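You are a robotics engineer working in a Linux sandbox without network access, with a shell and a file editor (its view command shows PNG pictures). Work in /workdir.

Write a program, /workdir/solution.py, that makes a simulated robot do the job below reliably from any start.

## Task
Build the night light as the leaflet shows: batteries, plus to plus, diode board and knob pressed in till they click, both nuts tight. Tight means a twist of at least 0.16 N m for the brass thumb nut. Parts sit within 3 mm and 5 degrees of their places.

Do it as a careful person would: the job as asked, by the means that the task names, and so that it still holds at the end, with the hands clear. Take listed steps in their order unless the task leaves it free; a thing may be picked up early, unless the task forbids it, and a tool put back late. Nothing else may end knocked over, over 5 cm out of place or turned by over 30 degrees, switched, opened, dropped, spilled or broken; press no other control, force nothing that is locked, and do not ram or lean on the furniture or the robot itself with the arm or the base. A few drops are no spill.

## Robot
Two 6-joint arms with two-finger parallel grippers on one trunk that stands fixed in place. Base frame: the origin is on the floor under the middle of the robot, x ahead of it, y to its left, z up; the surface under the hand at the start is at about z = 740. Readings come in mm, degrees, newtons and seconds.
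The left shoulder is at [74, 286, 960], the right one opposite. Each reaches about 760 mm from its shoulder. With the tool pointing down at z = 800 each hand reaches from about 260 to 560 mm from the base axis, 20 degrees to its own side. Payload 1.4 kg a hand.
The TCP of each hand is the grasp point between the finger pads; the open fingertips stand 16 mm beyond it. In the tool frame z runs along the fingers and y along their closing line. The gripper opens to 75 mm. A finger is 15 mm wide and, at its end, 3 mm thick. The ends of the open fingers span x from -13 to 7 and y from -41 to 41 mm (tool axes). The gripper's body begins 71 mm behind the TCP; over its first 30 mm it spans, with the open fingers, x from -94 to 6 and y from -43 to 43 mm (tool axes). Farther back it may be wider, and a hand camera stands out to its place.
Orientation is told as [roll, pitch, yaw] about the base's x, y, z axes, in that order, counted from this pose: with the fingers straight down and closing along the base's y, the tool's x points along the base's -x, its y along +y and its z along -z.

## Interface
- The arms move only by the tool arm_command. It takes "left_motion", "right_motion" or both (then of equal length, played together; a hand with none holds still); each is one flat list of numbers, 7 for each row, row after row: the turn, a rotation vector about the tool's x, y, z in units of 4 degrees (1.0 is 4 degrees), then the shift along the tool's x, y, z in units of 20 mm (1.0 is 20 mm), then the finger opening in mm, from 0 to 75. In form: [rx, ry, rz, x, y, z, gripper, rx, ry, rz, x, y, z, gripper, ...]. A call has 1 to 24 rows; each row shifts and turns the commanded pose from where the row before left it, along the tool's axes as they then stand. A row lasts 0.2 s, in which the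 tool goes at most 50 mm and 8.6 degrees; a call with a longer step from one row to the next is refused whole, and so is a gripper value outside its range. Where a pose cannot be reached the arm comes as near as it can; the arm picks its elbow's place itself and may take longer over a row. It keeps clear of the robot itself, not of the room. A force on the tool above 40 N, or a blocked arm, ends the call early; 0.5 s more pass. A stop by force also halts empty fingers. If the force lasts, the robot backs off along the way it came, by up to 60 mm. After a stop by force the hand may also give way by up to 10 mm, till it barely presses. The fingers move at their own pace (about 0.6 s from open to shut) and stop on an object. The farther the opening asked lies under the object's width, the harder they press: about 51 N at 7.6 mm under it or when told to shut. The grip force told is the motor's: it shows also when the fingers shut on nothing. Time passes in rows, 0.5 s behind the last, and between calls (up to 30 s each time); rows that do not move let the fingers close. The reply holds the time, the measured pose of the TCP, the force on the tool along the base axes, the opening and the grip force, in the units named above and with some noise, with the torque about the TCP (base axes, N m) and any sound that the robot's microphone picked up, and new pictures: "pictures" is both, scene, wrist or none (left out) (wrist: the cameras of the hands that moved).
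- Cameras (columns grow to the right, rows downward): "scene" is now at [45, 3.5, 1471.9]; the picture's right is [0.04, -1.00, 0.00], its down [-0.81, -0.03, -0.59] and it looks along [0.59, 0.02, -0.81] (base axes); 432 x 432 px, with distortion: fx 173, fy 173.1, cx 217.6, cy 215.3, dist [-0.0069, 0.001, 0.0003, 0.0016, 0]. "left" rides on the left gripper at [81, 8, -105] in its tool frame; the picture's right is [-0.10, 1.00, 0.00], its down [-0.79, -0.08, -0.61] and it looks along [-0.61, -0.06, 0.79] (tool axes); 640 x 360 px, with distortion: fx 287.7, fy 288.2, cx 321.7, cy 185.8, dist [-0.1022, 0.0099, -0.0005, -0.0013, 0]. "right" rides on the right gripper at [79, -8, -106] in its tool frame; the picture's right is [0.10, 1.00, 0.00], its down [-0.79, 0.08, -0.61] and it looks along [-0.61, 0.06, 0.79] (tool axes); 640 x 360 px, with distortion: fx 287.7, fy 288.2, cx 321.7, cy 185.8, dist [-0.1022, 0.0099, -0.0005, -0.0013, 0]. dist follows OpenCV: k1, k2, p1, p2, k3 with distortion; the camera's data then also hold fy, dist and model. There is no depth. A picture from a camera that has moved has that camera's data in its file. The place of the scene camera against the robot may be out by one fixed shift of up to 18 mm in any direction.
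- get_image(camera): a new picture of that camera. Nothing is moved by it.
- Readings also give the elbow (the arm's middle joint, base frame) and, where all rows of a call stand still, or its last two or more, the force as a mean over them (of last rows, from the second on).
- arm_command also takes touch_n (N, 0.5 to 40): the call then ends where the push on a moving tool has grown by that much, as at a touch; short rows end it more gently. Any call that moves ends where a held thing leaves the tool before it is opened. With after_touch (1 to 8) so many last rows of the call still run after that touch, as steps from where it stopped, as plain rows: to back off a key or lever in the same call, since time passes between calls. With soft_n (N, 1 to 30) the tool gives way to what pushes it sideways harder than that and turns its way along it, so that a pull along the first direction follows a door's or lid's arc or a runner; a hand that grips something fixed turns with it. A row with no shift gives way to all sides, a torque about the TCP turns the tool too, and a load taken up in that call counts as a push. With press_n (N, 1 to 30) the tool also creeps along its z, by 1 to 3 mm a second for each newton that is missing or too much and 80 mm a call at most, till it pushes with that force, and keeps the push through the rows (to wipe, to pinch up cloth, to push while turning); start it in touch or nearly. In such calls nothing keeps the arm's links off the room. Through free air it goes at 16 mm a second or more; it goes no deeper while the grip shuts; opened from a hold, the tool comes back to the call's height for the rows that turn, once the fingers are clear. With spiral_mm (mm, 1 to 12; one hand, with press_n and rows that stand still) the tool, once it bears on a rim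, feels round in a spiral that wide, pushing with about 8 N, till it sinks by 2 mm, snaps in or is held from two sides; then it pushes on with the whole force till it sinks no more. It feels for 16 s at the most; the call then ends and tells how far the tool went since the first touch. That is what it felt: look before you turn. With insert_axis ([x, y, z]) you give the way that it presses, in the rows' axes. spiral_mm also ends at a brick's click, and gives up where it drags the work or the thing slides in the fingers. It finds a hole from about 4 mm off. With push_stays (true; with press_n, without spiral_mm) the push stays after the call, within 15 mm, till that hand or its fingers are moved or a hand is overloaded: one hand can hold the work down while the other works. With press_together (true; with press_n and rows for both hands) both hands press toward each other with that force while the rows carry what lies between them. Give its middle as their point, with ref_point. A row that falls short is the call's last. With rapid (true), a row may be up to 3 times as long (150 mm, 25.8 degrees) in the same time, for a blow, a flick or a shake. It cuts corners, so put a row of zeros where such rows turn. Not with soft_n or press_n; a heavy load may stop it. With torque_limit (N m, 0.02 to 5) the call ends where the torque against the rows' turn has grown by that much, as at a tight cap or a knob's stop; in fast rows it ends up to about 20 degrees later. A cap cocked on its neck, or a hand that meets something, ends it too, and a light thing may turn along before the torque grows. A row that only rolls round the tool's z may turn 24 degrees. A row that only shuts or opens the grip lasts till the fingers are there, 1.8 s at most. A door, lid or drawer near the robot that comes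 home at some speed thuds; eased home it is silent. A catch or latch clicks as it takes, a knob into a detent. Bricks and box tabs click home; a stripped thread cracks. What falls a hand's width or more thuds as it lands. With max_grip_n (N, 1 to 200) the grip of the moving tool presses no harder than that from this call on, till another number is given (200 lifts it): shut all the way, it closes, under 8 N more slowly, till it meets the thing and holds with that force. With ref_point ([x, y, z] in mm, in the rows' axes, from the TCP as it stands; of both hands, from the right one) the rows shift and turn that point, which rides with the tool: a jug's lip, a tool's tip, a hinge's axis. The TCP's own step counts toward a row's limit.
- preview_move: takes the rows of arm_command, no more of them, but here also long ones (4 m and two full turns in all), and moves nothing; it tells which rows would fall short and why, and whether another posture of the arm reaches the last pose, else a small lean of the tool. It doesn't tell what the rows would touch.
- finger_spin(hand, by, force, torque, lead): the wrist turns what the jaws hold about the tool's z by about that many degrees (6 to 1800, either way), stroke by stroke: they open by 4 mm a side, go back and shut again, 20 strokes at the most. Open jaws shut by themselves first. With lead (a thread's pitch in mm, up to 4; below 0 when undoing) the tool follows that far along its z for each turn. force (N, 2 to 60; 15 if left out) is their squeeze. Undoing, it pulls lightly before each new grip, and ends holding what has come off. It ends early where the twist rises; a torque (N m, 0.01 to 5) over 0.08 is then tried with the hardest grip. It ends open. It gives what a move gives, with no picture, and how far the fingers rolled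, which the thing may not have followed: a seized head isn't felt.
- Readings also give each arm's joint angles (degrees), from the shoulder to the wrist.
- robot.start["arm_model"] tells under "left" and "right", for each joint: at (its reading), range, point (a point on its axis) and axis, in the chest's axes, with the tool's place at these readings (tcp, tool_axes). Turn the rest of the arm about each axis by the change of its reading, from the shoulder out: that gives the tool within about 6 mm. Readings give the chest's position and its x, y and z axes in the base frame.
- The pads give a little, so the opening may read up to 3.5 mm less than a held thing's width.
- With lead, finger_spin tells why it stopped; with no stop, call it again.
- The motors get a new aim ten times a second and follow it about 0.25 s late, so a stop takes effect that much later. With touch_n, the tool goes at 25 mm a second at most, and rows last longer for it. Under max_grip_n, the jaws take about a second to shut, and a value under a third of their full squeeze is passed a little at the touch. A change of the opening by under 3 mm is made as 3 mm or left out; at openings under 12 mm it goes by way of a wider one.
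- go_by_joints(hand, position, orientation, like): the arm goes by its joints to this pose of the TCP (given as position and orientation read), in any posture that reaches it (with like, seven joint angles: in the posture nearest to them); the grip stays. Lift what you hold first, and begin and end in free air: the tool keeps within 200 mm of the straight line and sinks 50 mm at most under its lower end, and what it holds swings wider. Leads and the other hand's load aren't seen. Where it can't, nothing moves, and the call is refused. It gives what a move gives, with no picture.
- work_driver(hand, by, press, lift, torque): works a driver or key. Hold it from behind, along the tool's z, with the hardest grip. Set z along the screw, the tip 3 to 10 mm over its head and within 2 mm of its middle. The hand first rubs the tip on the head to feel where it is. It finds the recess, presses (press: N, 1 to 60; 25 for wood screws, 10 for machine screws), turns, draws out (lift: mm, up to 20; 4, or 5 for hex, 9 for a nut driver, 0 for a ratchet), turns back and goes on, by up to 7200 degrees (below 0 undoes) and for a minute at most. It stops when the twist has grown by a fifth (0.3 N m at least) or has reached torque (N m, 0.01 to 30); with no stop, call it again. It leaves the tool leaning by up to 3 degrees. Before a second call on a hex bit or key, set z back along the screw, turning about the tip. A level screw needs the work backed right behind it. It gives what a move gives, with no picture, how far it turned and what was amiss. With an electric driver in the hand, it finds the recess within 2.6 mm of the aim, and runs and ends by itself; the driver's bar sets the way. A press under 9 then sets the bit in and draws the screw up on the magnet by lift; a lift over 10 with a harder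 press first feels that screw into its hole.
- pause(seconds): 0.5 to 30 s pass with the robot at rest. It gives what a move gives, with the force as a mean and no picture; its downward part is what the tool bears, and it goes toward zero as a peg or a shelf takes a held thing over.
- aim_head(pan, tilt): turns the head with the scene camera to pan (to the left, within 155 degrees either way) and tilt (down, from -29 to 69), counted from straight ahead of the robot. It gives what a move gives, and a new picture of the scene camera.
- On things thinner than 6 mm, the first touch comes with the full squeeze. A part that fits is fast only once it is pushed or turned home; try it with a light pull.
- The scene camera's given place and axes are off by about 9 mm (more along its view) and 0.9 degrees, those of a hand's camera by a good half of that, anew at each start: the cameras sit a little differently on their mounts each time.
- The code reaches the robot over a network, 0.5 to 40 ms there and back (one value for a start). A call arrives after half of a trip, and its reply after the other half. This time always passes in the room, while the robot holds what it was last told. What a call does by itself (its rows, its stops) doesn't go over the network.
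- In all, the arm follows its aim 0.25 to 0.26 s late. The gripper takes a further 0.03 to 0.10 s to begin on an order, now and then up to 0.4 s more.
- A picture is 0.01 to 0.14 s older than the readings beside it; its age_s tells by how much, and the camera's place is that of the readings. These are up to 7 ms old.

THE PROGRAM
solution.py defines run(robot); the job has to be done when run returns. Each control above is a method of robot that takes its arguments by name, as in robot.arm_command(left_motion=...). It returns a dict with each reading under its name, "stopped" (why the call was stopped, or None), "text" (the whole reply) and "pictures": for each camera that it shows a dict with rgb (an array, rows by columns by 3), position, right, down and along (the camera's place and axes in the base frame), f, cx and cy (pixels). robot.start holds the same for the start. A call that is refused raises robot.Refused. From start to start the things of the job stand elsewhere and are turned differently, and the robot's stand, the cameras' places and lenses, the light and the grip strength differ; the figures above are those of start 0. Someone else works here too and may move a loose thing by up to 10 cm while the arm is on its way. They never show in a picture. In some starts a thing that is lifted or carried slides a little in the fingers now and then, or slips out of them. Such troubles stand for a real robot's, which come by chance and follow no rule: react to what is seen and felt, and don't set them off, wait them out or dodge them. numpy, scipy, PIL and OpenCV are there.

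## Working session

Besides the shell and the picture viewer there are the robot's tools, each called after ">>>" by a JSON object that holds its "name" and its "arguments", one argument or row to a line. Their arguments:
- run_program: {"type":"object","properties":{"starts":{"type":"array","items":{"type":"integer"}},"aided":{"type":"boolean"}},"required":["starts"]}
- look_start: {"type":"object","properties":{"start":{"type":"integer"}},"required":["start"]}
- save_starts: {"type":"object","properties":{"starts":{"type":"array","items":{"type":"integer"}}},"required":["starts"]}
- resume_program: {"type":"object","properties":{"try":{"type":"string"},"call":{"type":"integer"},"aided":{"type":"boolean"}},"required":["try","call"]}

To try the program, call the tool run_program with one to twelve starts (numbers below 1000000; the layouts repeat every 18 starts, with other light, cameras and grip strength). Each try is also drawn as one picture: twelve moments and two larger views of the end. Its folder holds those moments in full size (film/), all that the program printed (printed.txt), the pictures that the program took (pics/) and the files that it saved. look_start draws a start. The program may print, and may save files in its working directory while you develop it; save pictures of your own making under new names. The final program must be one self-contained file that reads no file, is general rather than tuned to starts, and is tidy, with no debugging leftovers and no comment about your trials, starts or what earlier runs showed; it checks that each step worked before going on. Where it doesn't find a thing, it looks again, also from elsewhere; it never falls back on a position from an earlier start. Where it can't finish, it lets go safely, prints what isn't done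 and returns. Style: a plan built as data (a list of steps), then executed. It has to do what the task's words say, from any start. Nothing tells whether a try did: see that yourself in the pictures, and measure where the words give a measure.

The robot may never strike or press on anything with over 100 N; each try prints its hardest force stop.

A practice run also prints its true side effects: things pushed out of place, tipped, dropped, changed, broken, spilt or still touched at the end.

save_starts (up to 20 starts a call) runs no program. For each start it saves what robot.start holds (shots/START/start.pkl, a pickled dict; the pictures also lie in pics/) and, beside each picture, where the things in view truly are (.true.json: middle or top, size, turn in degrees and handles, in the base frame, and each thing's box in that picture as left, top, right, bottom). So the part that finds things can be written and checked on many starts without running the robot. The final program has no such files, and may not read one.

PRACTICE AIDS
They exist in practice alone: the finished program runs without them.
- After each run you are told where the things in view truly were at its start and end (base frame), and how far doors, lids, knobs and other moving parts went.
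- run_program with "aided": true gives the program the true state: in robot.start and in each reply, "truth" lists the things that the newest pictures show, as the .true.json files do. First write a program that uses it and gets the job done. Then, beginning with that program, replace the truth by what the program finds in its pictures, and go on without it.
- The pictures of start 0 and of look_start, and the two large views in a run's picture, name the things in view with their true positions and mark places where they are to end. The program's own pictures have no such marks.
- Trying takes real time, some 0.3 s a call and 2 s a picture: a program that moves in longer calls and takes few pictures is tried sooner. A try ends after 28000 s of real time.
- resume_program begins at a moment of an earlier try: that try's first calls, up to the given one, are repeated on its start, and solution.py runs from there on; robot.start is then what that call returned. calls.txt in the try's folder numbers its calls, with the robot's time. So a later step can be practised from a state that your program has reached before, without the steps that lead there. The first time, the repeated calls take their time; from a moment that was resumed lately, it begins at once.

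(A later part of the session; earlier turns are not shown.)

```bash
cd /workdir; cat src/m1_geometry.py src/m2_shapes.py
```

```text
"""Builds the night light kit with two soft arms and their wrist cameras.

Lengths are in millimetres, angles in degrees, forces in newtons. Poses are 4x4
matrices, twists are [shift, turn]. One Kalman filter holds the errors of both
arms and cameras and the poses of all things; it is fed by fitting edge models
to the pictures. The job itself is the list PLAN at the end of the file.
"""
import itertools

import cv2
import numpy as np

RAD = np.pi / 180
TABLE_Z = 740.0


class Trouble(Exception):
    """A step did not work out."""


# ---------------------------------------------------------------- geometry

def pose(shift=(0, 0, 0), turn=(0, 0, 0)):
    T = np.eye(4)
    T[:3, :3] = cv2.Rodrigues(np.asarray(turn, float) * RAD)[0]
    T[:3, 3] = shift
    return T


def rx(angle):
    return pose(turn=(angle, 0, 0))


def ry(angle):
    return pose(turn=(0, angle, 0))


def rz(angle):
    return pose(turn=(0, 0, angle))


def at(x=0.0, y=0.0, z=0.0, yaw=0.0):
    return pose((x, y, z), (0, 0, yaw))


def from_twist(twist):
    return pose(twist[:3], twist[3:6])


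def to_twist(T):
    return np.r_[T[:3, 3], cv2.Rodrigues(np.ascontiguousarray(T[:3, :3]))[0].ravel() / RAD]


def inverse(T):
    out = np.eye(4)
    out[:3, :3] = T[:3, :3].T
    out[:3, 3] = -T[:3, :3].T @ T[:3, 3]
    return out


def moved(T, points):
    return np.asarray(points, float) @ T[:3, :3].T + T[:3, 3]


def shifted(T, shift):
    out = T.copy()
    out[:3, 3] += shift
    return out


def adjoint(T):
    """Carries a twist from the frame T into the frame that T is given in."""
    out = np.zeros((6, 6))
    out[:3, :3] = out[3:, 3:] = T[:3, :3]
    out[:3, 3:] = RAD * np.cross(T[:3, 3], T[:3, :3].T).T
    return out


def yaw_of(T):
    return np.arctan2(T[1, 0], T[0, 0]) / RAD


def tilt_of(T):
    return np.arccos(np.clip(T[2, 2], -1, 1)) / RAD


def wrapped(angle):
    return (angle + 180) % 360 - 180


def unit(v):
    v = np.asarray(v, float)
    return v / (np.linalg.norm(v, axis=-1, keepdims=True) + 1e-12)


# -------------------------------------------------------------- kinematics

DOWN = ry(180)
WRIST_TO_TCP = np.array([44.0, 0.0, 166.3])
UPPER_ARM, FOREARM, FOREARM_BEND, WRIST_LINK = 264.0, np.hypot(245, 60), np.arctan2(60, 245), 74.0
JOINT_LOW = np.array([-140.0, -22, 20, -86, 10, -116])
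JOINT_HIGH = np.array([160.0, 112, 168, 86, 170, 116])
STIFFNESS = np.array([80.0, 80, 80, 10, 10, 10]) * RAD


def shoulder(sign):
    return np.array([60.0, 300.0 * sign, 960.0])


def read_pose(reply, side):
    roll, pitch, yaw = reply[side + "_orientation"]
    return pose(reply[side + "_position"]) @ rz(yaw) @ ry(pitch) @ rx(roll) @ DOWN


def chain(sign, q):
    """The tool's pose, and a point and the axis of each joint."""
    first = pose(shoulder(sign), (0, 0, -sign * q[0]))
    second = first @ pose((20, 0, 0), (0, q[1], 0))
    third = second @ pose((0, 0, UPPER_ARM), (0, q[2] - 90, 0))
    fourth = third @ pose((245, 0, 60), (0, q[3] - 90, 0))
    fifth = fourth @ pose((0, 0, -WRIST_LINK), (sign * (q[4] - 90), 0, 0))
    sixth = fifth @ rz(sign * q[5])
    points = np.array([T[:3, 3] for T in (first, second, third, fourth, fifth, sixth)])
    axes = np.array([-sign * first[:3, 2], second[:3, 1], third[:3, 1], fourth[:3, 1],
                     sign * fifth[:3, 0], sign * sixth[:3, 2]])
    return sixth @ DOWN @ pose(WRIST_TO_TCP), points, axes


def joints_for(sign, T):
    """Joint angles for tool poses of any leading shape; NaN where out of reach."""
    R = T[..., :3, :3]
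    w = T[..., :3, 3] - R @ WRIST_TO_TCP - shoulder(sign)
    swing = np.arctan2(w[..., 1], w[..., 0])
    c, s = np.cos(swing)[..., None], np.sin(swing)[..., None]
    M = R @ DOWN[:3, :3]
    ahead, across = c * M[..., 0, :] + s * M[..., 1, :], c * M[..., 1, :] - s * M[..., 0, :]
    pitch = np.arctan2(ahead[..., 2], M[..., 2, 2])
    lean = np.arcsin(np.clip(-across[..., 2], -1, 1))
    roll = np.arctan2(across[..., 0], across[..., 1])
    out = np.hypot(w[..., 0], w[..., 1]) + WRIST_LINK * np.sin(pitch) - 20
    up = w[..., 2] + WRIST_LINK * np.cos(pitch)
    cosine = (out ** 2 + up ** 2 - UPPER_ARM ** 2 - FOREARM ** 2) / (2 * UPPER_ARM * FOREARM)
    bend = np.where(abs(cosine) < 1, np.arccos(np.clip(cosine, -1, 1)), np.nan)
    q2 = np.arctan2(out, up) - np.arctan2(FOREARM * np.sin(bend), UPPER_ARM + FOREARM * np.cos(bend))
    q3 = bend + FOREARM_BEND
    return np.stack([-sign * swing, q2, q3, pitch + np.pi - q2 - q3,
                     np.pi / 2 + sign * lean, sign * roll], -1) / RAD


def joint_room(q):
    """Degrees left to the nearest joint limit."""
    return np.nan_to_num(np.minimum(q - JOINT_LOW, JOINT_HIGH - q), nan=-99).min(-1)


def joint_torques(sign, q, point, force, torque=(0, 0, 0)):
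    """Joint torques (N m) with which the tool exerts a force at a point, and a torque."""
    _, points, axes = chain(sign, q)
    return (axes * (np.cross(point - points, force) / 1000 + torque)).sum(1)


def weight_torques(sign, q):
    """Roughly the torques (N m) that the arm's own weight puts on joints 2 to 5."""
    tool, points, axes = chain(sign, q)
    masses = ((1.0, moved(tool, (-44, 0, -110)), 5), (0.8, points[3], 3), (1.2, points[2], 2))
    out = np.zeros(6)
    for mass, centre, last in masses:
        out[:last] += (axes * np.cross(centre - points, (0, 0, -9.8e-3 * mass))).sum(1)[:last]
    return out[1:5]


# ------------------------------------------------------------- edge models
# A shape gives the edges that show from an eye point, one row for each sample:
# position, tangent, outward direction, and the colour in which the inside is
# richer than the outside.

DARK, LIGHT = (-1, -1, -1), (1, 1, 1)
WHITE, WOOD, WALNUT = (0, 0.3, 1), (1, 1, 0.5), (1, 0.2, -0.6)
YELLOW, BLUE, GREEN, ORANGE = (0.6, 0.5, -1), (-1, -0.4, 0.8), (-1, 0.5, -0.6), (0.6, -0.1, -1)


def rounded(half_x, half_y, radius=0.0, centre=(0, 0), step=3.0):
    """Points and outward normals along a rectangle with round corners."""
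    points, normals = [], []
    for normal, reach, half in (((1, 0), half_x, half_y), ((0, 1), half_y, half_x),
                                ((-1, 0), half_x, half_y), ((0, -1), half_y, half_x)):
        normal, along = np.array(normal, float), np.array([-normal[1], normal[0]], float)
        count = int(round(2 * (half - radius) / step))
        for s in (np.arange(count) + 0.5) / max(count, 1) * 2 - 1:
            points.append(normal * reach + along * s * (half - radius))
            normals.append(normal)
        count = max(3, int(round(radius * np.pi / 2 / step))) if radius else 0
        for angle in (np.arange(count) + 0.5) / max(count, 1) * np.pi / 2:
            out = normal * np.cos(angle) + along * np.sin(angle)
            points.append(normal * (reach - radius) + along * (half - radius) + out * radius)
            normals.append(out)
    return np.array(points) + centre, np.array(normals)


def circle(radius, centre=(0, 0), step=2.0):
    return rounded(radius, radius, radius, centre, step)


def polygon(corners, step=3.0):
    """Points and outward normals along an open, counter-clockwise chain of corners."""
    points, normals = [], []
    for a, b in zip(np.array(corners[:-1], float), np.array(corners[1:], float)):
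        count = max(1, int(np.linalg.norm(b - a) / step))
        for s in (np.arange(count) + 1) / (count + 1):
            points.append(a + (b - a) * s)
            normals.append(unit([b[1] - a[1], a[0] - b[0]]))
    return np.array(points), np.array(normals)


def inward(outline):
    return outline[0], -outline[1]


def flat_edges(outline, z, colour):
    points, normals = outline
    zero = np.zeros(len(points))
    return np.c_[points, zero + z, -normals[:, 1], normals[:, 0], zero, normals, zero,
                 np.tile(unit(colour), (len(points), 1))]


def mark(outline, z, colour):
    """An outline that shows whole on a top face."""
    edges = flat_edges(outline, z, colour)
    return lambda eye: edges


def prism(outline, bottom, top, colour):
    """The silhouette of an upright wall of one colour."""
    low, high = flat_edges(outline, bottom, colour), flat_edges(outline, top, colour)

    def seen(eye):
        facing = (unit(eye - high[:, :3]) * high[:, 6:9]).sum(1)
        near, far = (low, high) if eye[2] > (bottom + top) / 2 else (high, low)
        return np.r_[near[facing > 0.06], far[facing < 0]]
    return seen


def rod(start, end, radius, colour, step=2.0):
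    """The two side lines of a cylinder."""
    start, end = np.array(start, float), np.array(end, float)
    axis, count = unit(end - start), max(2, int(np.linalg.norm(end - start) / step))
    spine = start + (end - start) * ((np.arange(count) + 0.5) / count)[:, None]

    def seen(eye):
        toward = eye - start - axis * ((eye - start) @ axis)
        sine = radius / max(np.linalg.norm(toward), radius * 1.01)
        sides = [unit(toward) * sine + np.cross(axis, unit(toward)) * way * np.sqrt(1 - sine ** 2)
                 for way in (1, -1)]
        return np.concatenate([np.c_[spine + out * radius, np.tile(np.r_[axis, out, unit(colour)], (count, 1))]
                               for out in sides])
    return seen


def turned(T, shape):
    """A shape that is given in the frame T."""
    back = inverse(T)

    def seen(eye):
        e = shape(moved(back, eye))
        return np.c_[moved(T, e[:, :3]), e[:, 3:6] @ T[:3, :3].T, e[:, 6:9] @ T[:3, :3].T, e[:, 9:]]
    return seen


def box(x, y, z):
    return np.array([x, y, z], float).T


# The outer front edge and the inner back edge of a finger, from its tip on:
# tool x, distance from the pad's plane, tool z.
FINGER_FRONT = np.array([(6.7, 2.8, 15.8), (7.0, 7.4, -11.4), (8.6, 16.0, -36.5)])
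FINGER_BACK = np.array([(-3.9, 0.2, 16.6), (-17.7, 0.2, 1.1), (-46.8, 2.0, -32.0)])


def finger_edges(opening):
    rows = []
    for way in (1, -1):
        def place(p):
            return np.array([p[0], way * (p[1] + opening / 2), p[2]])
        tip = [FINGER_FRONT[0] * (1, 0.35, 1), FINGER_FRONT[0] * (1, 0.65, 1)]
        lines = [(tip, (0, 0, 1), 3), (FINGER_FRONT[0:2], (0, way, 0), 12), (FINGER_FRONT[1:3], (0, way, 0), 16)]
        if opening > 28:
            lines += [(FINGER_BACK[0:2], (0, -way, 0), 12), (FINGER_BACK[1:3], (0, -way, 0), 12)]
        for (a, b), out, count in lines:
            a, b = place(a), place(b)
            rows += [np.r_[a + (b - a) * s, unit(b - a), out, unit(DARK)] for s in np.linspace(0.12, 0.88, count)]
    return np.array(rows)


def finger_corners(opening, way):
    """Corners of the two convex pieces of a finger."""
    inner = FINGER_FRONT * (1, 0, 1)
    root = [(7, 30, -52), (7, 0, -52), (-90, 0, -48), (-90, 25, -48)]
    pieces = (np.r_[FINGER_FRONT[:2], inner[:2], FINGER_BACK[:2]],
              np.r_[FINGER_FRONT[1:], inner[1:], FINGER_BACK[1:], root])
    return [(piece + (0, opening / 2, 0)) * (1, way, 1) for piece in pieces]
```

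```bash
cd /workdir; cat src/m3_parts.py src/m4_belief.py
```

```text
# ------------------------------------------------------------------- parts
# Every part has its origin in the middle of its underside, with x along its
# length; a battery has it in its centre, with x toward the plus end.

FEET = 3.0
SLATE_TOP, DECK, LAYER = 7.65, 14.55, 10.0
POST_X, POST_TOP, SHAFT_X, SHAFT_TOP = 104.0, 52.0, -24.0, 55.0
SLOT_X, SLOT_PITCH = 41.0, 16.0


class Kind:
    """What one sort of thing looks like, and the boxes that it fills."""

    def __init__(self, name, shapes, solids, spins=None):
        self.name, self.shapes, self.solids, self.spins = name, shapes, np.array(solids), spins

    def edges(self, eye):
        return np.concatenate([shape(eye) for shape in self.shapes])


def base_kind():
    shapes = [mark(rounded(117, 29, 8), DECK, WALNUT), prism(rounded(125, 45.2), 0, SLATE_TOP, DARK),
              prism(rounded(6, 6, 0, (SHAFT_X, 0), 2), DECK, 27, GREEN)]
    solids = [box((-125, 125), (-45, 45), (-FEET, SLATE_TOP)), box((-117, 117), (-29, 29), (SLATE_TOP, DECK)),
              box((-31, -17), (-7, 7), (DECK, 27)), box((-28, -20), (-4, 4), (27, SHAFT_TOP))]
    solids += [box((x - 3, x + 3), (-3, 3), (DECK, POST_TOP)) for x in (-POST_X, POST_X)]
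    solids += [box((x - 1, x + 1), (-17, 17), (DECK, 28.5)) for x in (-88.5, -35)]
    solids += [box((-70, -54), (-20, 20), (DECK, 26))]
    return Kind("base", shapes, solids)


def frame_solids():
    return ([box((-92, 92), ys, (0, LAYER)) for ys in ((-29, -22.5), (22.5, 29))]
            + [box(xs, (-29, 29), (0, LAYER)) for xs in ((-117, -92), (92, 117))])


def post_holes():
    return [mark(circle(3.3, (x, 0), 1.5), LAYER, DARK) for x in (-POST_X, POST_X)]


def frame_kind(name, face, whole):
    rims = (rounded(117, 29, 8), inward(rounded(92, 22.5)))
    shapes = [prism(rim, 0, LAYER, whole) for rim in rims]
    if face:
        shapes += [mark(rim, LAYER, face) for rim in rims]
    return Kind(name, shapes + post_holes(), frame_solids())


def top_kind():
    slots = [mark(rounded(40, 2.15, 0, (SLOT_X, y), 2.5), LAYER, DARK) for y in (-SLOT_PITCH, 0, SLOT_PITCH)]
    shapes = [mark(rounded(117, 29, 8), LAYER, WOOD), mark(circle(4.4, (SHAFT_X, 0), 1.5), LAYER, DARK)]
    return Kind("top plate", shapes + slots + post_holes(), [box((-117, 117), (-29, 29), (0, LAYER))])


def diode_kind():
    lamps = [mark(rounded(2.25, 2.25, 0, (x, y), 4), 10, YELLOW)
             for x in (-32, -16, 0, 16, 32) for y in (-16, 0, 16)]
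    return Kind("diode board", lamps + [mark(rounded(48, 21, 3), 9, WHITE)], [box((-48, 48), (-21, 21), (0, 9))])


def battery_kind():
    lying = ry(90)

    def rim(x, colour, way, on_skyline):
        """The arc of the mantle at x, with the colour on its side against the way."""
        ring = flat_edges(circle(7, step=1.5), 0, colour)
        radial = ring[:, 6:9] @ lying[:3, :3].T
        edges = np.c_[radial * 7 + (x, 0, 0), np.cross((1, 0, 0), radial), np.tile((way, 0, 0), (len(ring), 1)), ring[:, 9:]]

        def seen(eye):
            facing = (unit(eye - edges[:, :3]) * radial).sum(1)
            if on_skyline and (eye[0] - x) * way > 0:
                return np.c_[edges[:, :6], radial, edges[:, 9:]][facing < -0.35]
            return edges[facing > 0.35]
        return seen
    shapes = [rod((-24, 0, 0), (8, 0, 0), 7, BLUE), rod((11, 0, 0), (23, 0, 0), 7, WHITE),
              rim(-25, BLUE, -1, True), rim(9.5, BLUE, 1, False), rim(23.5, WHITE, 1, True)]
    return Kind("battery", shapes, [box((-25, 25), (-7, 7), (-7, 7))], spins=0)


def round_kind(name, radius, height, colour, extra=()):
    shapes = [prism(circle(radius, step=1.5), 0, height, colour),
              rod((0, 0, 1), (0, 0, height - 1), radius, colour), *extra]
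    return Kind(name, shapes, [box((-radius, radius), (-radius, radius), (0, height))], spins=2)


def pane_kind(name, colour, half_outline):
    """A pane stands in its x-z plane; the outline runs up its +x side from the shoulder."""
    corners = half_outline + [(-x, z) for x, z in half_outline[-2::-1]]
    upright = rx(90)
    height = half_outline[-1][1]
    shapes = [turned(upright, prism(polygon(corners), -2, 2, colour))]
    flank = half_outline[1][1]
    return Kind(name, shapes, [box((-39, 39), (-2, 2), (0, 18)), box((-46, 46), (-2, 2), (18, flank)),
                               box((-33, 33), (-2, 2), (flank, height - 18)), box((-14, 14), (-2, 2), (height - 18, height))])


BASE, TOP, DIODE, BATTERY = base_kind(), top_kind(), diode_kind(), battery_kind()
WALNUT_FRAME = frame_kind("walnut frame", WALNUT, DARK)
WHITE_FRAME = frame_kind("white frame", None, WHITE)
NUT = round_kind("nut", 12, 14, YELLOW, [mark(circle(3.2, step=1.0), 14, DARK)])
KNOB = round_kind("knob", 10, 15, DARK)
SUN = [(26 * np.cos(a * RAD), 33 + 26 * np.sin(a * RAD)) for a in range(0, 91, 10)]
ORANGE_PANE = pane_kind("orange pane", ORANGE, [(46, 18), (46, 33)] + SUN)
GREEN_PANE = pane_kind("green pane", GREEN, [(46, 18), (46, 48), (32, 78), (21, 55), (0, 94)])
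BLUE_PANE = pane_kind("blue pane", BLUE, [(46, 18), (46, 83), (31, 105), (21, 97), (0, 128)])
PANE_BOARD = Kind("pane board",
                  [mark(polygon([(-135, -8), (-135, -122)], 4), 6, WALNUT), mark(polygon([(-127, -130), (127, -130)], 4), 6, WALNUT),
                   mark(polygon([(135, -122), (135, -8)], 4), 6, WALNUT), mark(rounded(135, 65, 8, (0, 65), 4), 20, WALNUT)],
                  [box((-135, 135), (-130, 130), (0, 6)), box((-135, 135), (0, 130), (0, 20))]
                  + [box((-99, -79), (y - 1.5, y + 1.5), (0, 10)) for y in (-40, -60, -90, -110)])
FRAME_BOARD = Kind("frame board", [mark(rounded(135, 130, 8, step=4), 6, WALNUT)],
                   [box((-135, 135), (-130, 130), (0, 6))] + [box((x - 5, x + 5), (-126, 126), (0, 16)) for x in (-96, 96)])


# ------------------------------------------------------------------ belief

class Belief:
    """Error-state Kalman filter. Its members own a slice of the state each."""

    SIZE = 200

    def __init__(self):
        self.P = np.zeros((self.SIZE, self.SIZE))
        self.members, self.used = [], 0

    def enrol(self, member, count):
        self.members.append(member)
        self.used += count
        return slice(self.used - count, self.used)

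    def reset(self, slot, covariance):
        self.P[slot, :] = self.P[:, slot] = 0
        self.P[slot, slot] = covariance

    def absorb(self, linearise, information, gradient):
        """Takes in a quadratic cost on a deviation; linearise() gives the deviation and its Jacobian."""
        total = np.zeros(self.SIZE)
        for _ in range(3):
            deviation, A = linearise()
            gain = self.P @ A.T @ np.linalg.inv(np.eye(len(A)) + information @ A @ self.P @ A.T)
            step = -gain @ (gradient + information @ (deviation - A @ total)) - total
            total += step
            for member in self.members:
                member.correct(step[member.slot])
        self.P -= gain @ information @ A @ self.P
        self.P = (self.P + self.P.T) / 2


class Thing:
    """A thing whose pose is known relative to its holder: an arm, another thing or the room."""

    def __init__(self, belief, kind):
        self.belief, self.kind, self.name = belief, kind, kind.name
        self.holder, self.local, self.known = None, np.eye(4), False
        self.slot = belief.enrol(self, 6)

    @property
    def pose(self):
        return self.local if self.holder is None else self.holder.pose @ self.local

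    @property
    def position(self):
        return self.pose[:3, 3]

    def correct(self, step):
        self.local = self.local @ from_twist(step)

    def twists(self):
        """How the state's errors move the thing in the room."""
        out = np.zeros((6, Belief.SIZE)) if self.holder is None else self.holder.twists()
        out[:, self.slot] += adjoint(self.pose)
        return out

    def noise(self, sigma, frame):
        A = adjoint(inverse(self.pose) @ (pose(self.position) if frame is None else frame)) * sigma
        if self.kind.spins is not None:
            A[3 + self.kind.spins] = 0
        return A @ A.T

    def put(self, T, sigma, holder=None, frame=None):
        """Sets the pose, with errors sigma in the given frame (the room's axes by default)."""
        self.holder, self.known = holder, True
        self.local = T if holder is None else inverse(holder.pose) @ T
        self.belief.reset(self.slot, self.noise(sigma, frame))

    def loosen(self, sigma, frame=None):
        self.belief.P[self.slot, self.slot] += self.noise(sigma, frame)

    def doubt(self, reference):
        """Standard errors of the pose relative to a reference, in the thing's own axes."""
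        A = adjoint(inverse(self.pose)) @ (self.twists() - reference.twists())
        return np.sqrt(np.maximum(np.diag(A @ self.belief.P @ A.T), 0))


def camera_pose(picture):
    left, _, right = np.linalg.svd(np.array([picture[k] for k in ("right", "down", "along")]).T)
    T = pose(picture["position"])
    T[:3, :3] = left @ right
    return T


class ArmModel:
    """Where an arm's tool and camera truly are, given the motors' readings."""

    OFFSET, SAG, MOUNT, LENS, SLACK = slice(0, 6), slice(6, 10), slice(10, 16), slice(16, 19), slice(19, 25)
    SLACK_SIGMA = np.array([0.13, 0.08, 0.1, 0.13, 0.13, 0.13])
    BACKLASH = np.array([0.22, 0.07, 0.05, 0.09, 0.12, 0.09])

    def __init__(self, belief, side, reply, picture):
        self.belief, self.side, self.sign = belief, side, 1 if side == "left" else -1
        self.slot = belief.enrol(self, 25)
        self.errors = np.zeros(25)
        self.errors[self.SAG] = 0.07, 0.1, 0.8, 0.5
        belief.reset(self.slot, np.diag(np.r_[[2.0] * 6, 0.04, 0.1, 0.25, 0.3, 3, 3, 7, 0.5, 0.5, 0.5,
                                              0.4, 1.5, 1.5, self.SLACK_SIGMA] ** 2))
        self.mount = inverse(read_pose(reply, side)) @ camera_pose(picture)
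        self.motors = joints_for(self.sign, read_pose(reply, side))
        self.lag, self.opening = np.zeros(6), reply[side + "_opening"]

    def correct(self, step):
        self.errors += step

    def bias(self, motors):
        """True joint angles less the motors' angles, apart from the backlash."""
        out = self.errors[self.OFFSET] + self.errors[self.SLACK]
        out[1:5] += self.errors[self.SAG] * weight_torques(self.sign, motors)
        return out

    @property
    def joints(self):
        return self.motors + self.bias(self.motors) - self.BACKLASH * self.lag

    @property
    def pose(self):
        return chain(self.sign, self.joints)[0]

    @property
    def eye(self):
        """The camera's pose in the tool's frame."""
        return self.mount @ from_twist(self.errors[self.MOUNT])

    @property
    def camera(self):
        return self.pose @ self.eye

    @property
    def lens(self):
        return self.errors[self.LENS]

    def twists(self):
        _, points, axes = chain(self.sign, self.joints)
        screws = np.c_[RAD * np.cross(points, axes), axes].T
        out = np.zeros((6, Belief.SIZE))
        own = out[:, self.slot]
        own[:, self.OFFSET] = own[:, self.SLACK] = screws
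        own[:, self.SAG] = screws[:, 1:5] * weight_torques(self.sign, self.motors)
        return out

    def camera_twists(self):
        """How the state's errors move the camera and change its lens."""
        out = np.r_[self.twists(), np.zeros((3, Belief.SIZE))]
        own = out[:, self.slot]
        own[:6, self.MOUNT] = adjoint(self.camera)
        own[6:, self.LENS] = np.eye(3)
        return out

    def take_reading(self, reply, command=None):
        """Follows the motors; the play in a joint is partly drawn anew when it moves."""
        motors = joints_for(self.sign, read_pose(reply, self.side))
        travel = abs(motors - self.motors)
        self.lag = np.clip(self.lag + np.where(travel > 0.08, motors - self.motors, 0) / 0.2, -1, 1)
        if command is not None:
            self.lag = np.where(travel > 1, np.clip((command - motors) * 2, -1, 1), self.lag)
        keep = np.exp(-travel.max() / 25) * np.where(travel > 0.08, 0.9, 0.99)
        index = np.arange(Belief.SIZE)[self.slot][self.SLACK]
        self.errors[self.SLACK] *= keep
        P = self.belief.P
        P[index, :] *= keep[:, None]
        P[:, index] *= keep
        P[index, index] += (1 - keep ** 2) * self.SLACK_SIGMA ** 2
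        self.motors, self.opening = motors, reply[self.side + "_opening"]


# ------------------------------------------------------------------ vision

def sample(image, pixels, how=cv2.INTER_LINEAR):
    pixels = np.asarray(pixels, np.float32)
    flat = pixels.reshape(-1, pixels.shape[-2], 2)
    return cv2.remap(image, flat, None, how).reshape(pixels.shape[:-1] + image.shape[2:])


def hidden(points, eye, T, solids):
    """Which points lie behind boxes, given in the frame T, as seen from the eye."""
    back = inverse(T)
    start = moved(back, points)[:, None]
    ray = moved(back, eye) - start
    ray = np.where(abs(ray) < 1e-9, 1e-9, ray)
    a, b = (solids[:, 0] + 0.4 - start) / ray, (solids[:, 1] - 0.4 - start) / ray
    enter, leave = np.minimum(a, b).max(2), np.maximum(a, b).min(2)
    return ((enter < leave) & (leave > 0.02) & (enter < 1)).any(1)


class Fingers:
    """An arm's fingers, as a thing of exactly known pose."""

    name = "fingers"

    def __init__(self, arm):
        edges = finger_edges(arm.opening)
        self.kind = Kind("fingers", [lambda eye: edges], [])
        self.pose_of, self.twists = (lambda: arm.pose), arm.twists

    @property
    def pose(self):
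        return self.pose_of()


class View:
    """One picture. It is valid until its camera moves."""

    def __init__(self, source, picture, things):
        self.source, self.picture, self.things = source, picture, things
        self.rgb = picture["rgb"]
        smooth = cv2.GaussianBlur(self.rgb.astype(np.float32), (0, 0), 0.8)
        self.slopes = [cv2.Sobel(smooth, cv2.CV_32F, dx, 1 - dx, scale=1 / 8) for dx in (1, 0)]
        self.draw_mask()

    def draw_mask(self):
        """Marks the pixels that show the room rather than the gripper."""
        self.free = np.ones(self.rgb.shape[:2], np.uint8)
        if isinstance(self.source, ArmModel):
            body = np.array([(x, y, -52) for x in (-98, 7) for y in (-50, 0, 50)] + [(7, -50, -70), (7, 50, -70)])
            for corners in [body] + [c for way in (1, -1) for c in finger_corners(self.source.opening, way)]:
                pixels = self.project(moved(inverse(self.source.eye), corners))
                cv2.fillConvexPoly(self.free, cv2.convexHull(pixels.round().astype(np.int32)), 0)
            self.free[-60:] = 0
            self.free = cv2.erode(self.free, np.ones((9, 9)))

    def project(self, points, lens_change=0):
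        """Pixels of points in the camera's frame."""
        zoom, right, down = self.source.lens + lens_change
        p = self.picture
        k1, k2, p1, p2, k3 = p["dist"]
        depth = np.maximum(points[..., 2], 0.45 * np.hypot(points[..., 0], points[..., 1]) + 1)
        x, y = points[..., 0] / depth, points[..., 1] / depth
        r = x * x + y * y
        bend = 1 + r * (k1 + r * (k2 + r * k3))
        return np.stack([p["f"] * (1 + zoom / 100) * (x * bend + 2 * p1 * x * y + p2 * (r + 2 * x * x)) + p["cx"] + right,
                         p["fy"] * (1 + zoom / 100) * (y * bend + 2 * p2 * x * y + p1 * (r + 2 * y * y)) + p["cy"] + down], -1)

    def pixels(self, points):
        return self.project(moved(inverse(self.source.camera), points))

    def shows(self, pixels, margin=4):
        return ((pixels > margin) & (pixels < np.array(self.free.shape[::-1]) - 1 - margin)).all(-1)

    def open_to(self, points, but=None):
        """Which points of the room are in plain sight."""
        pixels = self.pixels(points)
        good = self.shows(pixels)
        good[good] = self.free[tuple(pixels[good].round().astype(int).T[::-1])] > 0
        eye = self.source.camera[:3, 3]
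        for other in self.things:
            if other.known and other is not but and good.any():
                good[good] = ~hidden(points[good], eye, other.pose, other.kind.solids)
        return good

    def visible_edges(self, thing, relative):
        eye = inverse(relative)[:3, 3]
        edges = thing.kind.edges(eye)
        if not isinstance(thing, Fingers):
            edges = edges[self.open_to(moved(self.source.camera @ relative, edges[:, :3]), but=thing)]
            if thing.kind.spins is None:
                edges = edges[~hidden(edges[:, :3], eye, np.eye(4), thing.kind.solids)]
        return edges

    def outline(self, edges, relative, lens_change):
        """Pixels of edge samples and their outward normals in the picture."""
        here, ahead, outside = (self.project(moved(relative, edges[:, :3] + 0.05 * step), lens_change)
                                for step in (0, edges[:, 3:6], edges[:, 6:9]))
        normals = unit((ahead - here)[:, ::-1] * (1, -1))
        return here, normals * np.where((normals * (outside - here)).sum(1) < 0, -1, 1)[:, None]

    def contrast(self, pixels, normals, colours, how=cv2.INTER_LINEAR):
        """How steeply the colours fall off along the normals."""
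        return -sum((sample(slope, pixels, how) * colours).sum(-1) * normals[..., k] for k, slope in enumerate(self.slopes))

    def slide(self, pixels, normals, colours, reach, swing):
        """Shifts and turns an outline in the picture to where it meets the most contrast."""
        pick = slice(None, None, 1 + len(pixels) // 120)
        centre = pixels.mean(0)
        radius = np.linalg.norm(pixels - centre, axis=1).max()
        steps = np.arange(-int(reach / 2), int(reach / 2) + 1) * 2.0
        shifts = np.stack(np.meshgrid(steps, steps), -1).reshape(-1, 1, 2)
        best, count = (-np.inf, pixels), min(6, int(swing * RAD * radius / 3))
        for angle in np.arange(-count, count + 1) * swing / max(count, 1):
            placed = (pixels - centre) @ rz(angle)[:2, :2].T + centre
            score = np.clip(self.contrast(placed[pick] + shifts, normals[pick], colours[pick]), -3, 7).mean(1)
            score -= 0.3 * ((shifts ** 2).sum((1, 2)) / reach ** 2 + (angle / swing) ** 2)
            if score.max() > best[0]:
                best = score.max(), placed + shifts[score.argmax()]
        return best[1]

    def snap(self, pixels, normals, colours, reach):
        """The nearest strong edge along each normal, and its strength."""
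        offsets = np.arange(-reach - 0.5, reach + 0.6, 0.5)
        slope = self.contrast(pixels[:, None] + normals[:, None] * offsets[:, None],
                              normals[:, None], colours[:, None], cv2.INTER_CUBIC)
        before, mid, after = slope[:, :-2], slope[:, 1:-1], slope[:, 2:]
        peaks = np.where((mid >= before) & (mid > after), mid, 0) * np.exp(-0.5 * (offsets[1:-1] / reach) ** 2)
        k = np.arange(len(pixels)), peaks.argmax(1)
        offset = offsets[1:-1][k[1]] + 0.25 * (before[k] - after[k]) / np.minimum(before[k] - 2 * mid[k] + after[k], -1e-6)
        return pixels + normals * np.clip(offset, -reach - 1, reach + 1)[:, None], peaks[k]

    def relation(self, thing):
        """The thing's pose in the camera, and how the state's errors change it and the lens."""
        A = self.source.camera_twists()
        A[:6] = adjoint(inverse(thing.pose)) @ (thing.twists() - A[:6])
        return inverse(self.source.camera) @ thing.pose, A

    def fit(self, thing):
        """Fits a thing's edges near where it is believed to be; None if too little of it shows."""
        start, A = self.relation(thing)
        prior = 2 * A @ self.source.belief.P @ A.T
        edges = self.visible_edges(thing, start)
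        if len(edges) < 14:
            return None

        def distances(change, points, targets, normals):
            def across(c):
                return ((self.project(moved(start @ from_twist(c), points), c[6:]) - targets) * normals).sum(1)
            errors = across(change)
            return errors, np.array([(across(change + 1e-3 * e) - errors) / 1e-3 for e in np.eye(9)]).T

        change = np.zeros(9)
        pixels, normals = self.outline(edges, start, 0)
        J = distances(change, edges[:, :3], pixels, normals)[1]
        spread = 2.2 * np.sqrt(((J @ prior) * J).sum(1).max())
        reaches = [r for r in (7, 4.5) if r < spread] + [3, 2]
        if spread > 6:
            reaches.insert(0, None)
        for reach in reaches:
            relative = start @ from_twist(change)
            edges = self.visible_edges(thing, relative)
            if len(edges) < 14:
                return None
            pixels, normals = self.outline(edges, relative, change[6:])
            if reach is None:
                swing = min(12.0, 2 * np.sqrt(np.diag(prior)[3:6].max())) + 0.1
                targets, trust = self.slide(pixels, normals, edges[:, 9:], min(spread, 50), swing), np.ones(len(edges))
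            else:
                targets, strength = self.snap(pixels, normals, edges[:, 9:], reach)
                trust = np.where(strength > 1.5, np.minimum(strength / 6, 1), 0)
            scale = 0.15 * (reach or 40) + 0.1
            for _ in range(3):
                errors, J = distances(change, edges[:, :3], targets, normals)
                weights = trust / (1 + (errors / scale) ** 2) / (0.3 ** 2 * max(1, len(edges) / 40))
                information, gradient = J.T @ (J * weights[:, None]), J.T @ (weights * errors)
                step = -prior @ np.linalg.solve(np.eye(9) + information @ prior, gradient - information @ change) - change
                change, gradient = change + step, gradient + information @ step
        matched = (trust > 0) & (abs(errors + J @ step) < 0.8)
        return Fit(start @ from_twist(change), self.source.lens + change[6:], information, gradient,
                   matched.mean(), matched.sum(), np.sqrt(max(-change @ gradient, 0)))

    def track(self, thing, least=0.45):
        """Corrects the belief by this picture. True if the thing is there, False if not, None if out of sight."""
        found = self.fit(thing)
        if found is None:
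            return None
        if found.share < least or found.surprise > 5:
            return False
        self.accept(thing, found)
        return True

    def accept(self, thing, found):
        def linearise():
            relative, A = self.relation(thing)
            return np.r_[to_twist(inverse(found.relative) @ relative), self.source.lens - found.lens], A
        self.source.belief.absorb(linearise, found.information, found.gradient)


class Fit:
    """The outcome of fitting an edge model: the pose in the camera and the cost around it."""

    def __init__(self, relative, lens, information, gradient, share, count, surprise):
        self.relative, self.lens, self.information, self.gradient = relative, lens, information, gradient
        self.share, self.count, self.surprise = share, count, surprise
```

```bash
cd /workdir; cat src/m5_arm.py src/m6_planner.py src/z_debug.py; cat tools/core.py tools/mk.sh
```

```text
# -------------------------------------------------------------------- arms

class Arm(ArmModel):
    """Drives one arm in joint space, making up for its calibration errors and its friction."""

    def __init__(self, robot, belief, side):
        super().__init__(belief, side, robot.start, robot.start["pictures"][side])
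        self.robot, self.reply = robot, robot.start
        self.command, self.grip, self.load, self.adrift = self.motors.copy(), 75.0, None, True
        self.droop = np.array([0.0, -0.3, 0.25, -0.2, 0.0, 0.0])
        self.friction = np.array([0.5, 1.7, 0.9, 1.1, 1.2, 0.7])

    def anchor(self):
        """Makes the robot's commanded pose known again. The hand has to be in free air."""
        self.take_reading(self.reply)
        self.reply = self.robot.go_by_joints(hand=self.side, position=list(self.reply[self.side + "_position"]),
                                             orientation=list(self.reply[self.side + "_orientation"]))
        self.command, self.adrift = self.motors.copy(), False
        self.take_reading(self.reply)

    def motors_for(self, joints):
        return joints - self.bias(joints - self.errors[self.OFFSET])

    def room(self, T):
        """Degrees left to the nearest joint limit at tool poses of any leading shape."""
        return joint_room(joints_for(self.sign, T) - self.bias(self.motors))

    def play(self, commands, grip=None, picture=False, **options):
        """Sends joint commands as rows; one row each, unless the step is too long for one."""
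        self.grip = self.grip if grip is None else float(np.clip(grip, 0, 75))
        rows, last, longest = [], self.command, 3 if options.get("rapid") else 1
        for command in np.clip(commands, JOINT_LOW - (5, 8, 12, 1.7, 5, 1.7), JOINT_HIGH + (5, 4, 5, 1.7, 5, 1.7)):
            for count in itertools.count(1):
                poses = [chain(self.sign, q)[0] for q in np.linspace(last, command, count + 1)]
                steps = np.array([to_twist(inverse(a) @ b) for a, b in zip(poses, poses[1:])])
                if (np.linalg.norm(steps.reshape(-1, 2, 3), axis=2) < np.array([48, 8.4]) * longest).all():
                    break
            rows += [[*(step[3:] / 4), *(step[:3] / 20), self.grip] for step in steps]
            last = command
        for first in range(0, len(rows), 24):
            motion = [float(v) for row in rows[first:first + 24] for v in row]
            shot = "wrist" if picture and first + 24 >= len(rows) else "none"
            self.reply = self.robot.arm_command(**{self.side + "_motion": motion}, pictures=shot, **options)
            if self.reply["stopped"]:
                self.lose_command()
                raise Trouble(f"the {self.side} arm {self.reply['stopped']}")
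        self.command = last
        self.take_reading(self.reply, self.command - self.droop)

    def lose_command(self):
        self.take_reading(self.reply)
        self.command, self.adrift = self.motors.copy(), True

    def follow(self, path, extra=0, learn=True, **options):
        """Follows true joint angles, leading each joint by its friction. Extra is added to the commands."""
        targets = np.array([self.motors_for(q) for q in path])
        commands, last, way = [], self.motors - self.BACKLASH * self.lag, np.zeros(6)
        run = np.zeros(6)
        for target in targets:
            step = target - last
            moving = abs(step) > 0.06
            run = np.where(moving, np.where(step * way > 0, run, 0) + abs(step), run)
            way, last = np.where(moving, np.sign(step), way), np.where(moving, target, last)
            held = np.where(way == 0, self.motors, target + self.BACKLASH * way)
            commands.append(held + self.droop + self.friction * way)
        commands = np.array(commands) + extra
        self.play([*commands, commands[-1]], **options)
        if learn:
            miss = np.where(run > 0.4, np.clip(held - self.motors, -0.8, 0.8), 0)
            self.droop += 0.5 * miss
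            self.friction += 0.15 * miss * way

    def straight(self, goal, step=10.0, start=None):
        """True joint angles along a straight line of the tool."""
        start = self.pose if start is None else start
        twist = to_twist(inverse(start) @ goal)
        count = int(max(np.linalg.norm(twist[:3]), np.linalg.norm(twist[3:]) * 4) / step) + 1
        path = joints_for(self.sign, np.array([start @ from_twist(twist * (k + 1) / count) for k in range(count)]))
        if joint_room(path - self.bias(self.motors)).min() < -1.5:
            raise Trouble(f"the {self.side} arm does not reach that far")
        return path

    def glide(self, goal, step=10.0, **options):
        self.follow(self.straight(goal, step), **options)

    def set_grip(self, opening, **options):
        self.play([self.command] * 2, grip=opening, **options)

    def bearing(self, joints, point, force):
        """What to add to the joint commands for the tool to press with a force at a point."""
        return joint_torques(self.sign, joints, point, np.asarray(force, float)) / STIFFNESS


# ---------------------------------------------------------------- planning

TIP = np.array([1.5, 0.0, 16.3])
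WALL = Kind("leaflet", [], [box((0, 300), (-900, 900), (0, 400))])


def hand_spheres(opening):
    """Centres and radii of spheres that cover the hand, in the tool's frame."""
    spheres = []
    for z, back, thick in ((14.8, -3, 3), (9, -8, 4.2), (1, -15, 5.5), (-10, -25, 7.5), (-22, -36, 11), (-36, -50, 17)):
        radius = thick / 2
        for x in np.linspace(7 - radius, back + radius * 0.4, int((7 - back) / (thick + 1)) + 2):
            spheres += [(x, way * (opening / 2 + radius), z, radius) for way in (1, -1)]
    wide = max(50, opening / 2 + 28) - 17
    spheres += [(x, y, -66, 19) for x in (-82, -58, -34, -10) for y in np.linspace(-wide, wide, 5)]
    spheres += [(-44, 0, z, 32) for z in (-100, -130)] + [(-44, 0, -180, 52), (80, 0, -107, 28), (30, 0, -118, 14)]
    return np.array(spheres)


def load_spheres(kind, in_tool):
    """Spheres that cover a held part, in the tool's frame."""
    spheres = []
    for low, high in kind.solids:
        radius = min(high - low) / 2
        ticks = [np.linspace(a + radius, b - radius, int((b - a - 2 * radius) / 12 + 0.99) + 1) for a, b in zip(low, high)]
        spheres += [(*moved(in_tool, p), radius) for p in itertools.product(*ticks)]
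    return np.array(spheres)


def clearance(tools, spheres, things, table=True):
    """For each tool pose, the least gap between the spheres and the things or the table."""
    tools = np.reshape(tools, (-1, 4, 4))
    centres = spheres[:, :3] @ tools[:, :3, :3].transpose(0, 2, 1) + tools[:, None, :3, 3]
    gaps = centres[..., 2] - TABLE_Z if table else np.full(centres.shape[:2], 99.0)
    for thing in things:
        if thing.known:
            local = moved(inverse(thing.pose), centres)
            solids = thing.kind.solids
            near = (np.maximum(solids[:, 0].min(0) - local, local - solids[:, 1].max(0)).max(-1) < spheres[:, 3] + 30)
            outside = np.maximum(solids[:, 0] - local[near][:, None], local[near][:, None] - solids[:, 1])
            gap = np.linalg.norm(np.maximum(outside, 0), axis=-1) + np.minimum(outside.max(-1), 0)
            gaps[near] = np.minimum(gaps[near], gap.min(-1, initial=99))
    return np.minimum((gaps - spheres[:, 3]).min(1), 30)


def between(start, goal, step=1.0):
    """Joint angles from one posture to another, about 30 mm or 7 degrees times step apart."""
    count = int((abs(goal - start) / (3.5, 4, 5, 6, 7, 7.5)).max() / step) + 1
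    return np.linspace(start, goal, count + 1)[1:]


def raised(sign, joints, height):
    """A posture with the tool so much higher, drawn back and tipped outward as far as need be."""
    tool = chain(sign, joints)[0]
    outward = unit((tool[:3, 3] - shoulder(sign)) * (1, 1, 0))
    for effort in range(12):
        T = shifted(tool, (0, 0, height) - outward * 8 * effort)
        T[:3, :3] = pose(turn=np.cross(outward, (0, 0, 2.5 * effort)))[:3, :3] @ T[:3, :3]
        q = joints_for(sign, T)
        if joint_room(q) > 4:
            return q
    return joints


def route(arm, goal, things):
    """A path of true joint angles to the goal that keeps the hand and its load clear."""
    spheres = hand_spheres(max(arm.opening, arm.grip))
    if arm.load:
        spheres = np.r_[spheres, load_spheres(arm.load.kind, arm.load.local)]
    things = [thing for thing in things if thing is not arm.load]
    start, best = arm.joints, None
    ends = np.array([chain(arm.sign, q)[0] for q in (start, goal)])
    end_gaps = clearance(ends, spheres, things)
    for up, down in sorted(itertools.product((0, 30, 70, 120, 180), repeat=2), key=sum):
        corners = [start, raised(arm.sign, start, up), raised(arm.sign, goal, down), goal]
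        legs = [(a, b) for a, b in zip(corners, corners[1:]) if abs(a - b).max() > 0.01] or [(start, goal)]
        tools = np.array([chain(arm.sign, q)[0] for a, b in legs for q in between(a, b, 0.5)])
        away = np.linalg.norm(tools[:, None, :3, 3] - ends[:, :3, 3], axis=2)
        wanted = np.minimum((end_gaps - 2 + 0.2 * away).min(1), 25)
        spare = (clearance(tools, spheres, things) - wanted).min()
        if best is None or spare > best[0]:
            best = spare, legs
        if spare >= 0:
            break
    if best[0] < -15:
        raise Trouble(f"there is no free way for the {arm.side} arm")
    return np.concatenate([between(a, b, 0.8 if arm.load else 1.0) for a, b in best[1]])


class Grasp:
    """A pose of the tool in a part's frame, with the part's width between the pads."""

    def __init__(self, tip, yaw, tilt, width, cost=0.0, lean=0.0):
        lifted = np.add(tip, (0, 0, 5.4 * abs(np.sin(tilt * RAD))))
        self.tool = at(*lifted, yaw) @ DOWN @ rx(lean) @ ry(tilt) @ pose(-TIP)
        self.width, self.tilt, self.cost = width, tilt, cost + abs(tilt) / 12 + abs(lean) / 2


# ---- development only
import pickle as _pickle, traceback as _tb
np.set_printoptions(precision=2, suppress=True, linewidth=200)
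class Recorder:
    def __init__(s, robot):
        s._r, s.start, s.Refused, s.log, s.truth, s.n = robot, robot.start, robot.Refused, [], {}, 0
        s._note('start', {}, robot.start)
    def _note(s, name, kw, r):
        c = {k: v for k, v in r.items() if k != 'pictures'}
        c['pictures'] = {k: dict(p, rgb=cv2.imencode('.png', p['rgb'], [cv2.IMWRITE_PNG_COMPRESSION, 1])[1].tobytes()) for k, p in (r.get('pictures') or {}).items()}
        s.log.append((name, kw, c)); s.n = len(s.log) - 1
    def __getattr__(s, name):
        def call(**kw):
            try: r = getattr(s._r, name)(**kw)
            except s.Refused as e:
                s.log.append((name, kw, str(e))); raise
            s._note(name, kw, r); return r
        return call
_run = run
def run(robot):
    rec = Recorder(robot)
    try: _run(rec)
    finally: _pickle.dump(rec.log, open('log.pkl', 'wb'))
import glob,pickle,sys,time,json
sys.path.insert(0,'/workdir/tools')
for _f in sorted(glob.glob('/workdir/src/m[0-9]*.py')): exec(compile(open(_f).read(),_f,'exec'))
np.set_printoptions(precision=2,suppress=True,linewidth=200)
def save(fn,rgb): cv2.imwrite(fn,np.ascontiguousarray(rgb[...,::-1]))
def grid(ims,cols):
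    h=max(i.shape[0] for i in ims); w=max(i.shape[1] for i in ims); M=np.zeros(((len(ims)+cols-1)//cols*h,cols*w,3),np.uint8)
    for k,i in enumerate(ims): M[(k//cols)*h:(k//cols)*h+i.shape[0],(k%cols)*w:(k%cols)*w+i.shape[1]]=i
    return M
def overlay(v,things,s=2,crop=None,size=None):
    o=cv2.resize(v.rgb,None,fx=s,fy=s,interpolation=cv2.INTER_CUBIC); U=[]
    for t in things:
        rel=inverse(v.source.camera)@t.pose; e=v.visible_edges(t,rel)
        if len(e)==0: continue
        px,n=v.outline(e,rel,0); tg,st=v.snap(px,n,e[:,9:],2); ok=(st>1.5)&(abs(((tg-px)*n).sum(1))<.8); U.append(px)
        for u,k in zip(px,ok): cv2.circle(o,(int((u[0]+.5)*s),int((u[1]+.5)*s)),1 if s>1.6 else 0,(0,255,0) if k else (255,0,0),-1)
    if size and U:
        c=(np.concatenate(U).min(0)+np.concatenate(U).max(0))/2*s; x0=int(np.clip(c[0]-size[0]/2,0,o.shape[1]-size[0])); y0=int(np.clip(c[1]-size[1]/2,0,o.shape[0]-size[1])); o=o[y0:y0+size[1],x0:x0+size[0]]
    if crop: o=o[int(crop[1]*s):int(crop[3]*s),int(crop[0]*s):int(crop[2]*s)]
    return np.ascontiguousarray(o)
KINDS={'night light base':BASE,'walnut frame':WALNUT_FRAME,'white acrylic frame':WHITE_FRAME,'slotted top plate':TOP,'diode board':DIODE,'dimmer knob':KNOB,'blue battery':BATTERY,'brass thumb nut':NUT,'orange acrylic pane':ORANGE_PANE,'green acrylic pane':GREEN_PANE,'blue acrylic pane':BLUE_PANE}
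def truth_pose(t):
    c=t['centre']; n=t['name']
    if n=='night light base': return at(c[0],c[1],743,t['yaw'])
    return at(c[0],c[1],c[2]-(0 if n=='blue battery' else t['size'][2]/2),t['yaw'])
class EndOfLog(BaseException): pass
class Replay:
    class Refused(Exception): pass
    def __init__(s,d,stop=None):
        s.log=pickle.load(open(d+'/log.pkl','rb')); s.n=0; s.stop=stop; s.start=s.get(0)
    def get(s,i):
        r=s.log[i][2]
        if isinstance(r,str): raise s.Refused(r)
        return dict(r,pictures={k:dict(p,rgb=cv2.imdecode(np.frombuffer(p['rgb'],np.uint8),1)) for k,p in r['pictures'].items()})
    def __getattr__(s,name):
        def call(**kw):
            s.n+=1
            if s.n>=len(s.log) or (s.stop and s.n>s.stop): raise EndOfLog()
            if s.log[s.n][0]!=name: print('DIVERGED',s.n,name,s.log[s.n][0]); raise EndOfLog()
            return s.get(s.n)
        return call
def replay_to(d,stop,hook=None):
    """run the run's own solution.py against its log up to a call; returns its globals and the locals of its frames"""
    d=glob.glob('/workdir/runs/'+d+'*')[0]; G={'__name__':'sol'}; src=open(d+'/solution.py').read().split('# ---- development only')[0]; exec(compile(src,'sol','exec'),G)
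    if hook: hook(G)
    R=Replay(d,stop); import io,contextlib; loc={}
    try:
        with contextlib.redirect_stdout(io.StringIO()): G['run'](R)
    except EndOfLog:
        tb=sys.exc_info()[2]
        while tb:
            for k,v in tb.tb_frame.f_locals.items(): loc.setdefault(k,v)
            tb=tb.tb_next
    return G,loc,R
def free_fit(v,thing,sig=(3,3,3,2,2,2)):
    """pose in camera, from this picture alone"""
    B=v.source.belief; P=B.P.copy(); thing.belief.P[thing.slot,thing.slot]+=np.diag(np.array(sig,float)**2); f=v.fit(thing); B.P[:]=P; return f
class Cam:
    def __init__(s,d): s.lens=d['lens']; s.camera=inverse(d['rel'])
def mkview(d):
    v=View(Cam(d),d['im'],[]); v.free=np.unpackbits(d['free']).reshape(360,640); return v
def rect(v,T,z,xr,yr,s):
    X,Y=np.meshgrid(np.arange(xr[0],xr[1],1/s),np.arange(yr[1],yr[0],-1/s)); P=moved(T,np.stack([X,Y,X*0+z],-1)); px=v.pixels(P)
    o=sample(v.rgb,px,cv2.INTER_CUBIC).astype(np.float32); o[sample(v.free,px)==0]=np.nan; return o
def ticks(o,xr,yr,s,d=10):
    o=np.ascontiguousarray(o)
    for x in range(int(xr[0]),int(xr[1]),d): p=int((x-xr[0])*s); cv2.line(o,(p,0),(p,6),(255,0,0)); cv2.putText(o,str(x),(p-10,16),0,.35,(255,255,0))
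    for y in range(int(yr[0]),int(yr[1]),d): p=int((yr[1]-y)*s); cv2.line(o,(0,p),(6,p),(255,0,0)); cv2.putText(o,str(y),(8,p+4),0,.35,(255,255,0))
    return o
#!/bin/bash
# mk.sh test.py start  -> test build
cd /workdir; (cat src/m[1-6]*.py tools/t_common.py; python3 -c "
import sys; sys.path.insert(0,'tools')
from lay import layout
print('LAY=',[{k:t[k] for k in ('name','centre','size','yaw')} for t in layout($2)])"; cat $1 src/z_debug.py) > solution.py; python3 -m py_compile solution.py
```

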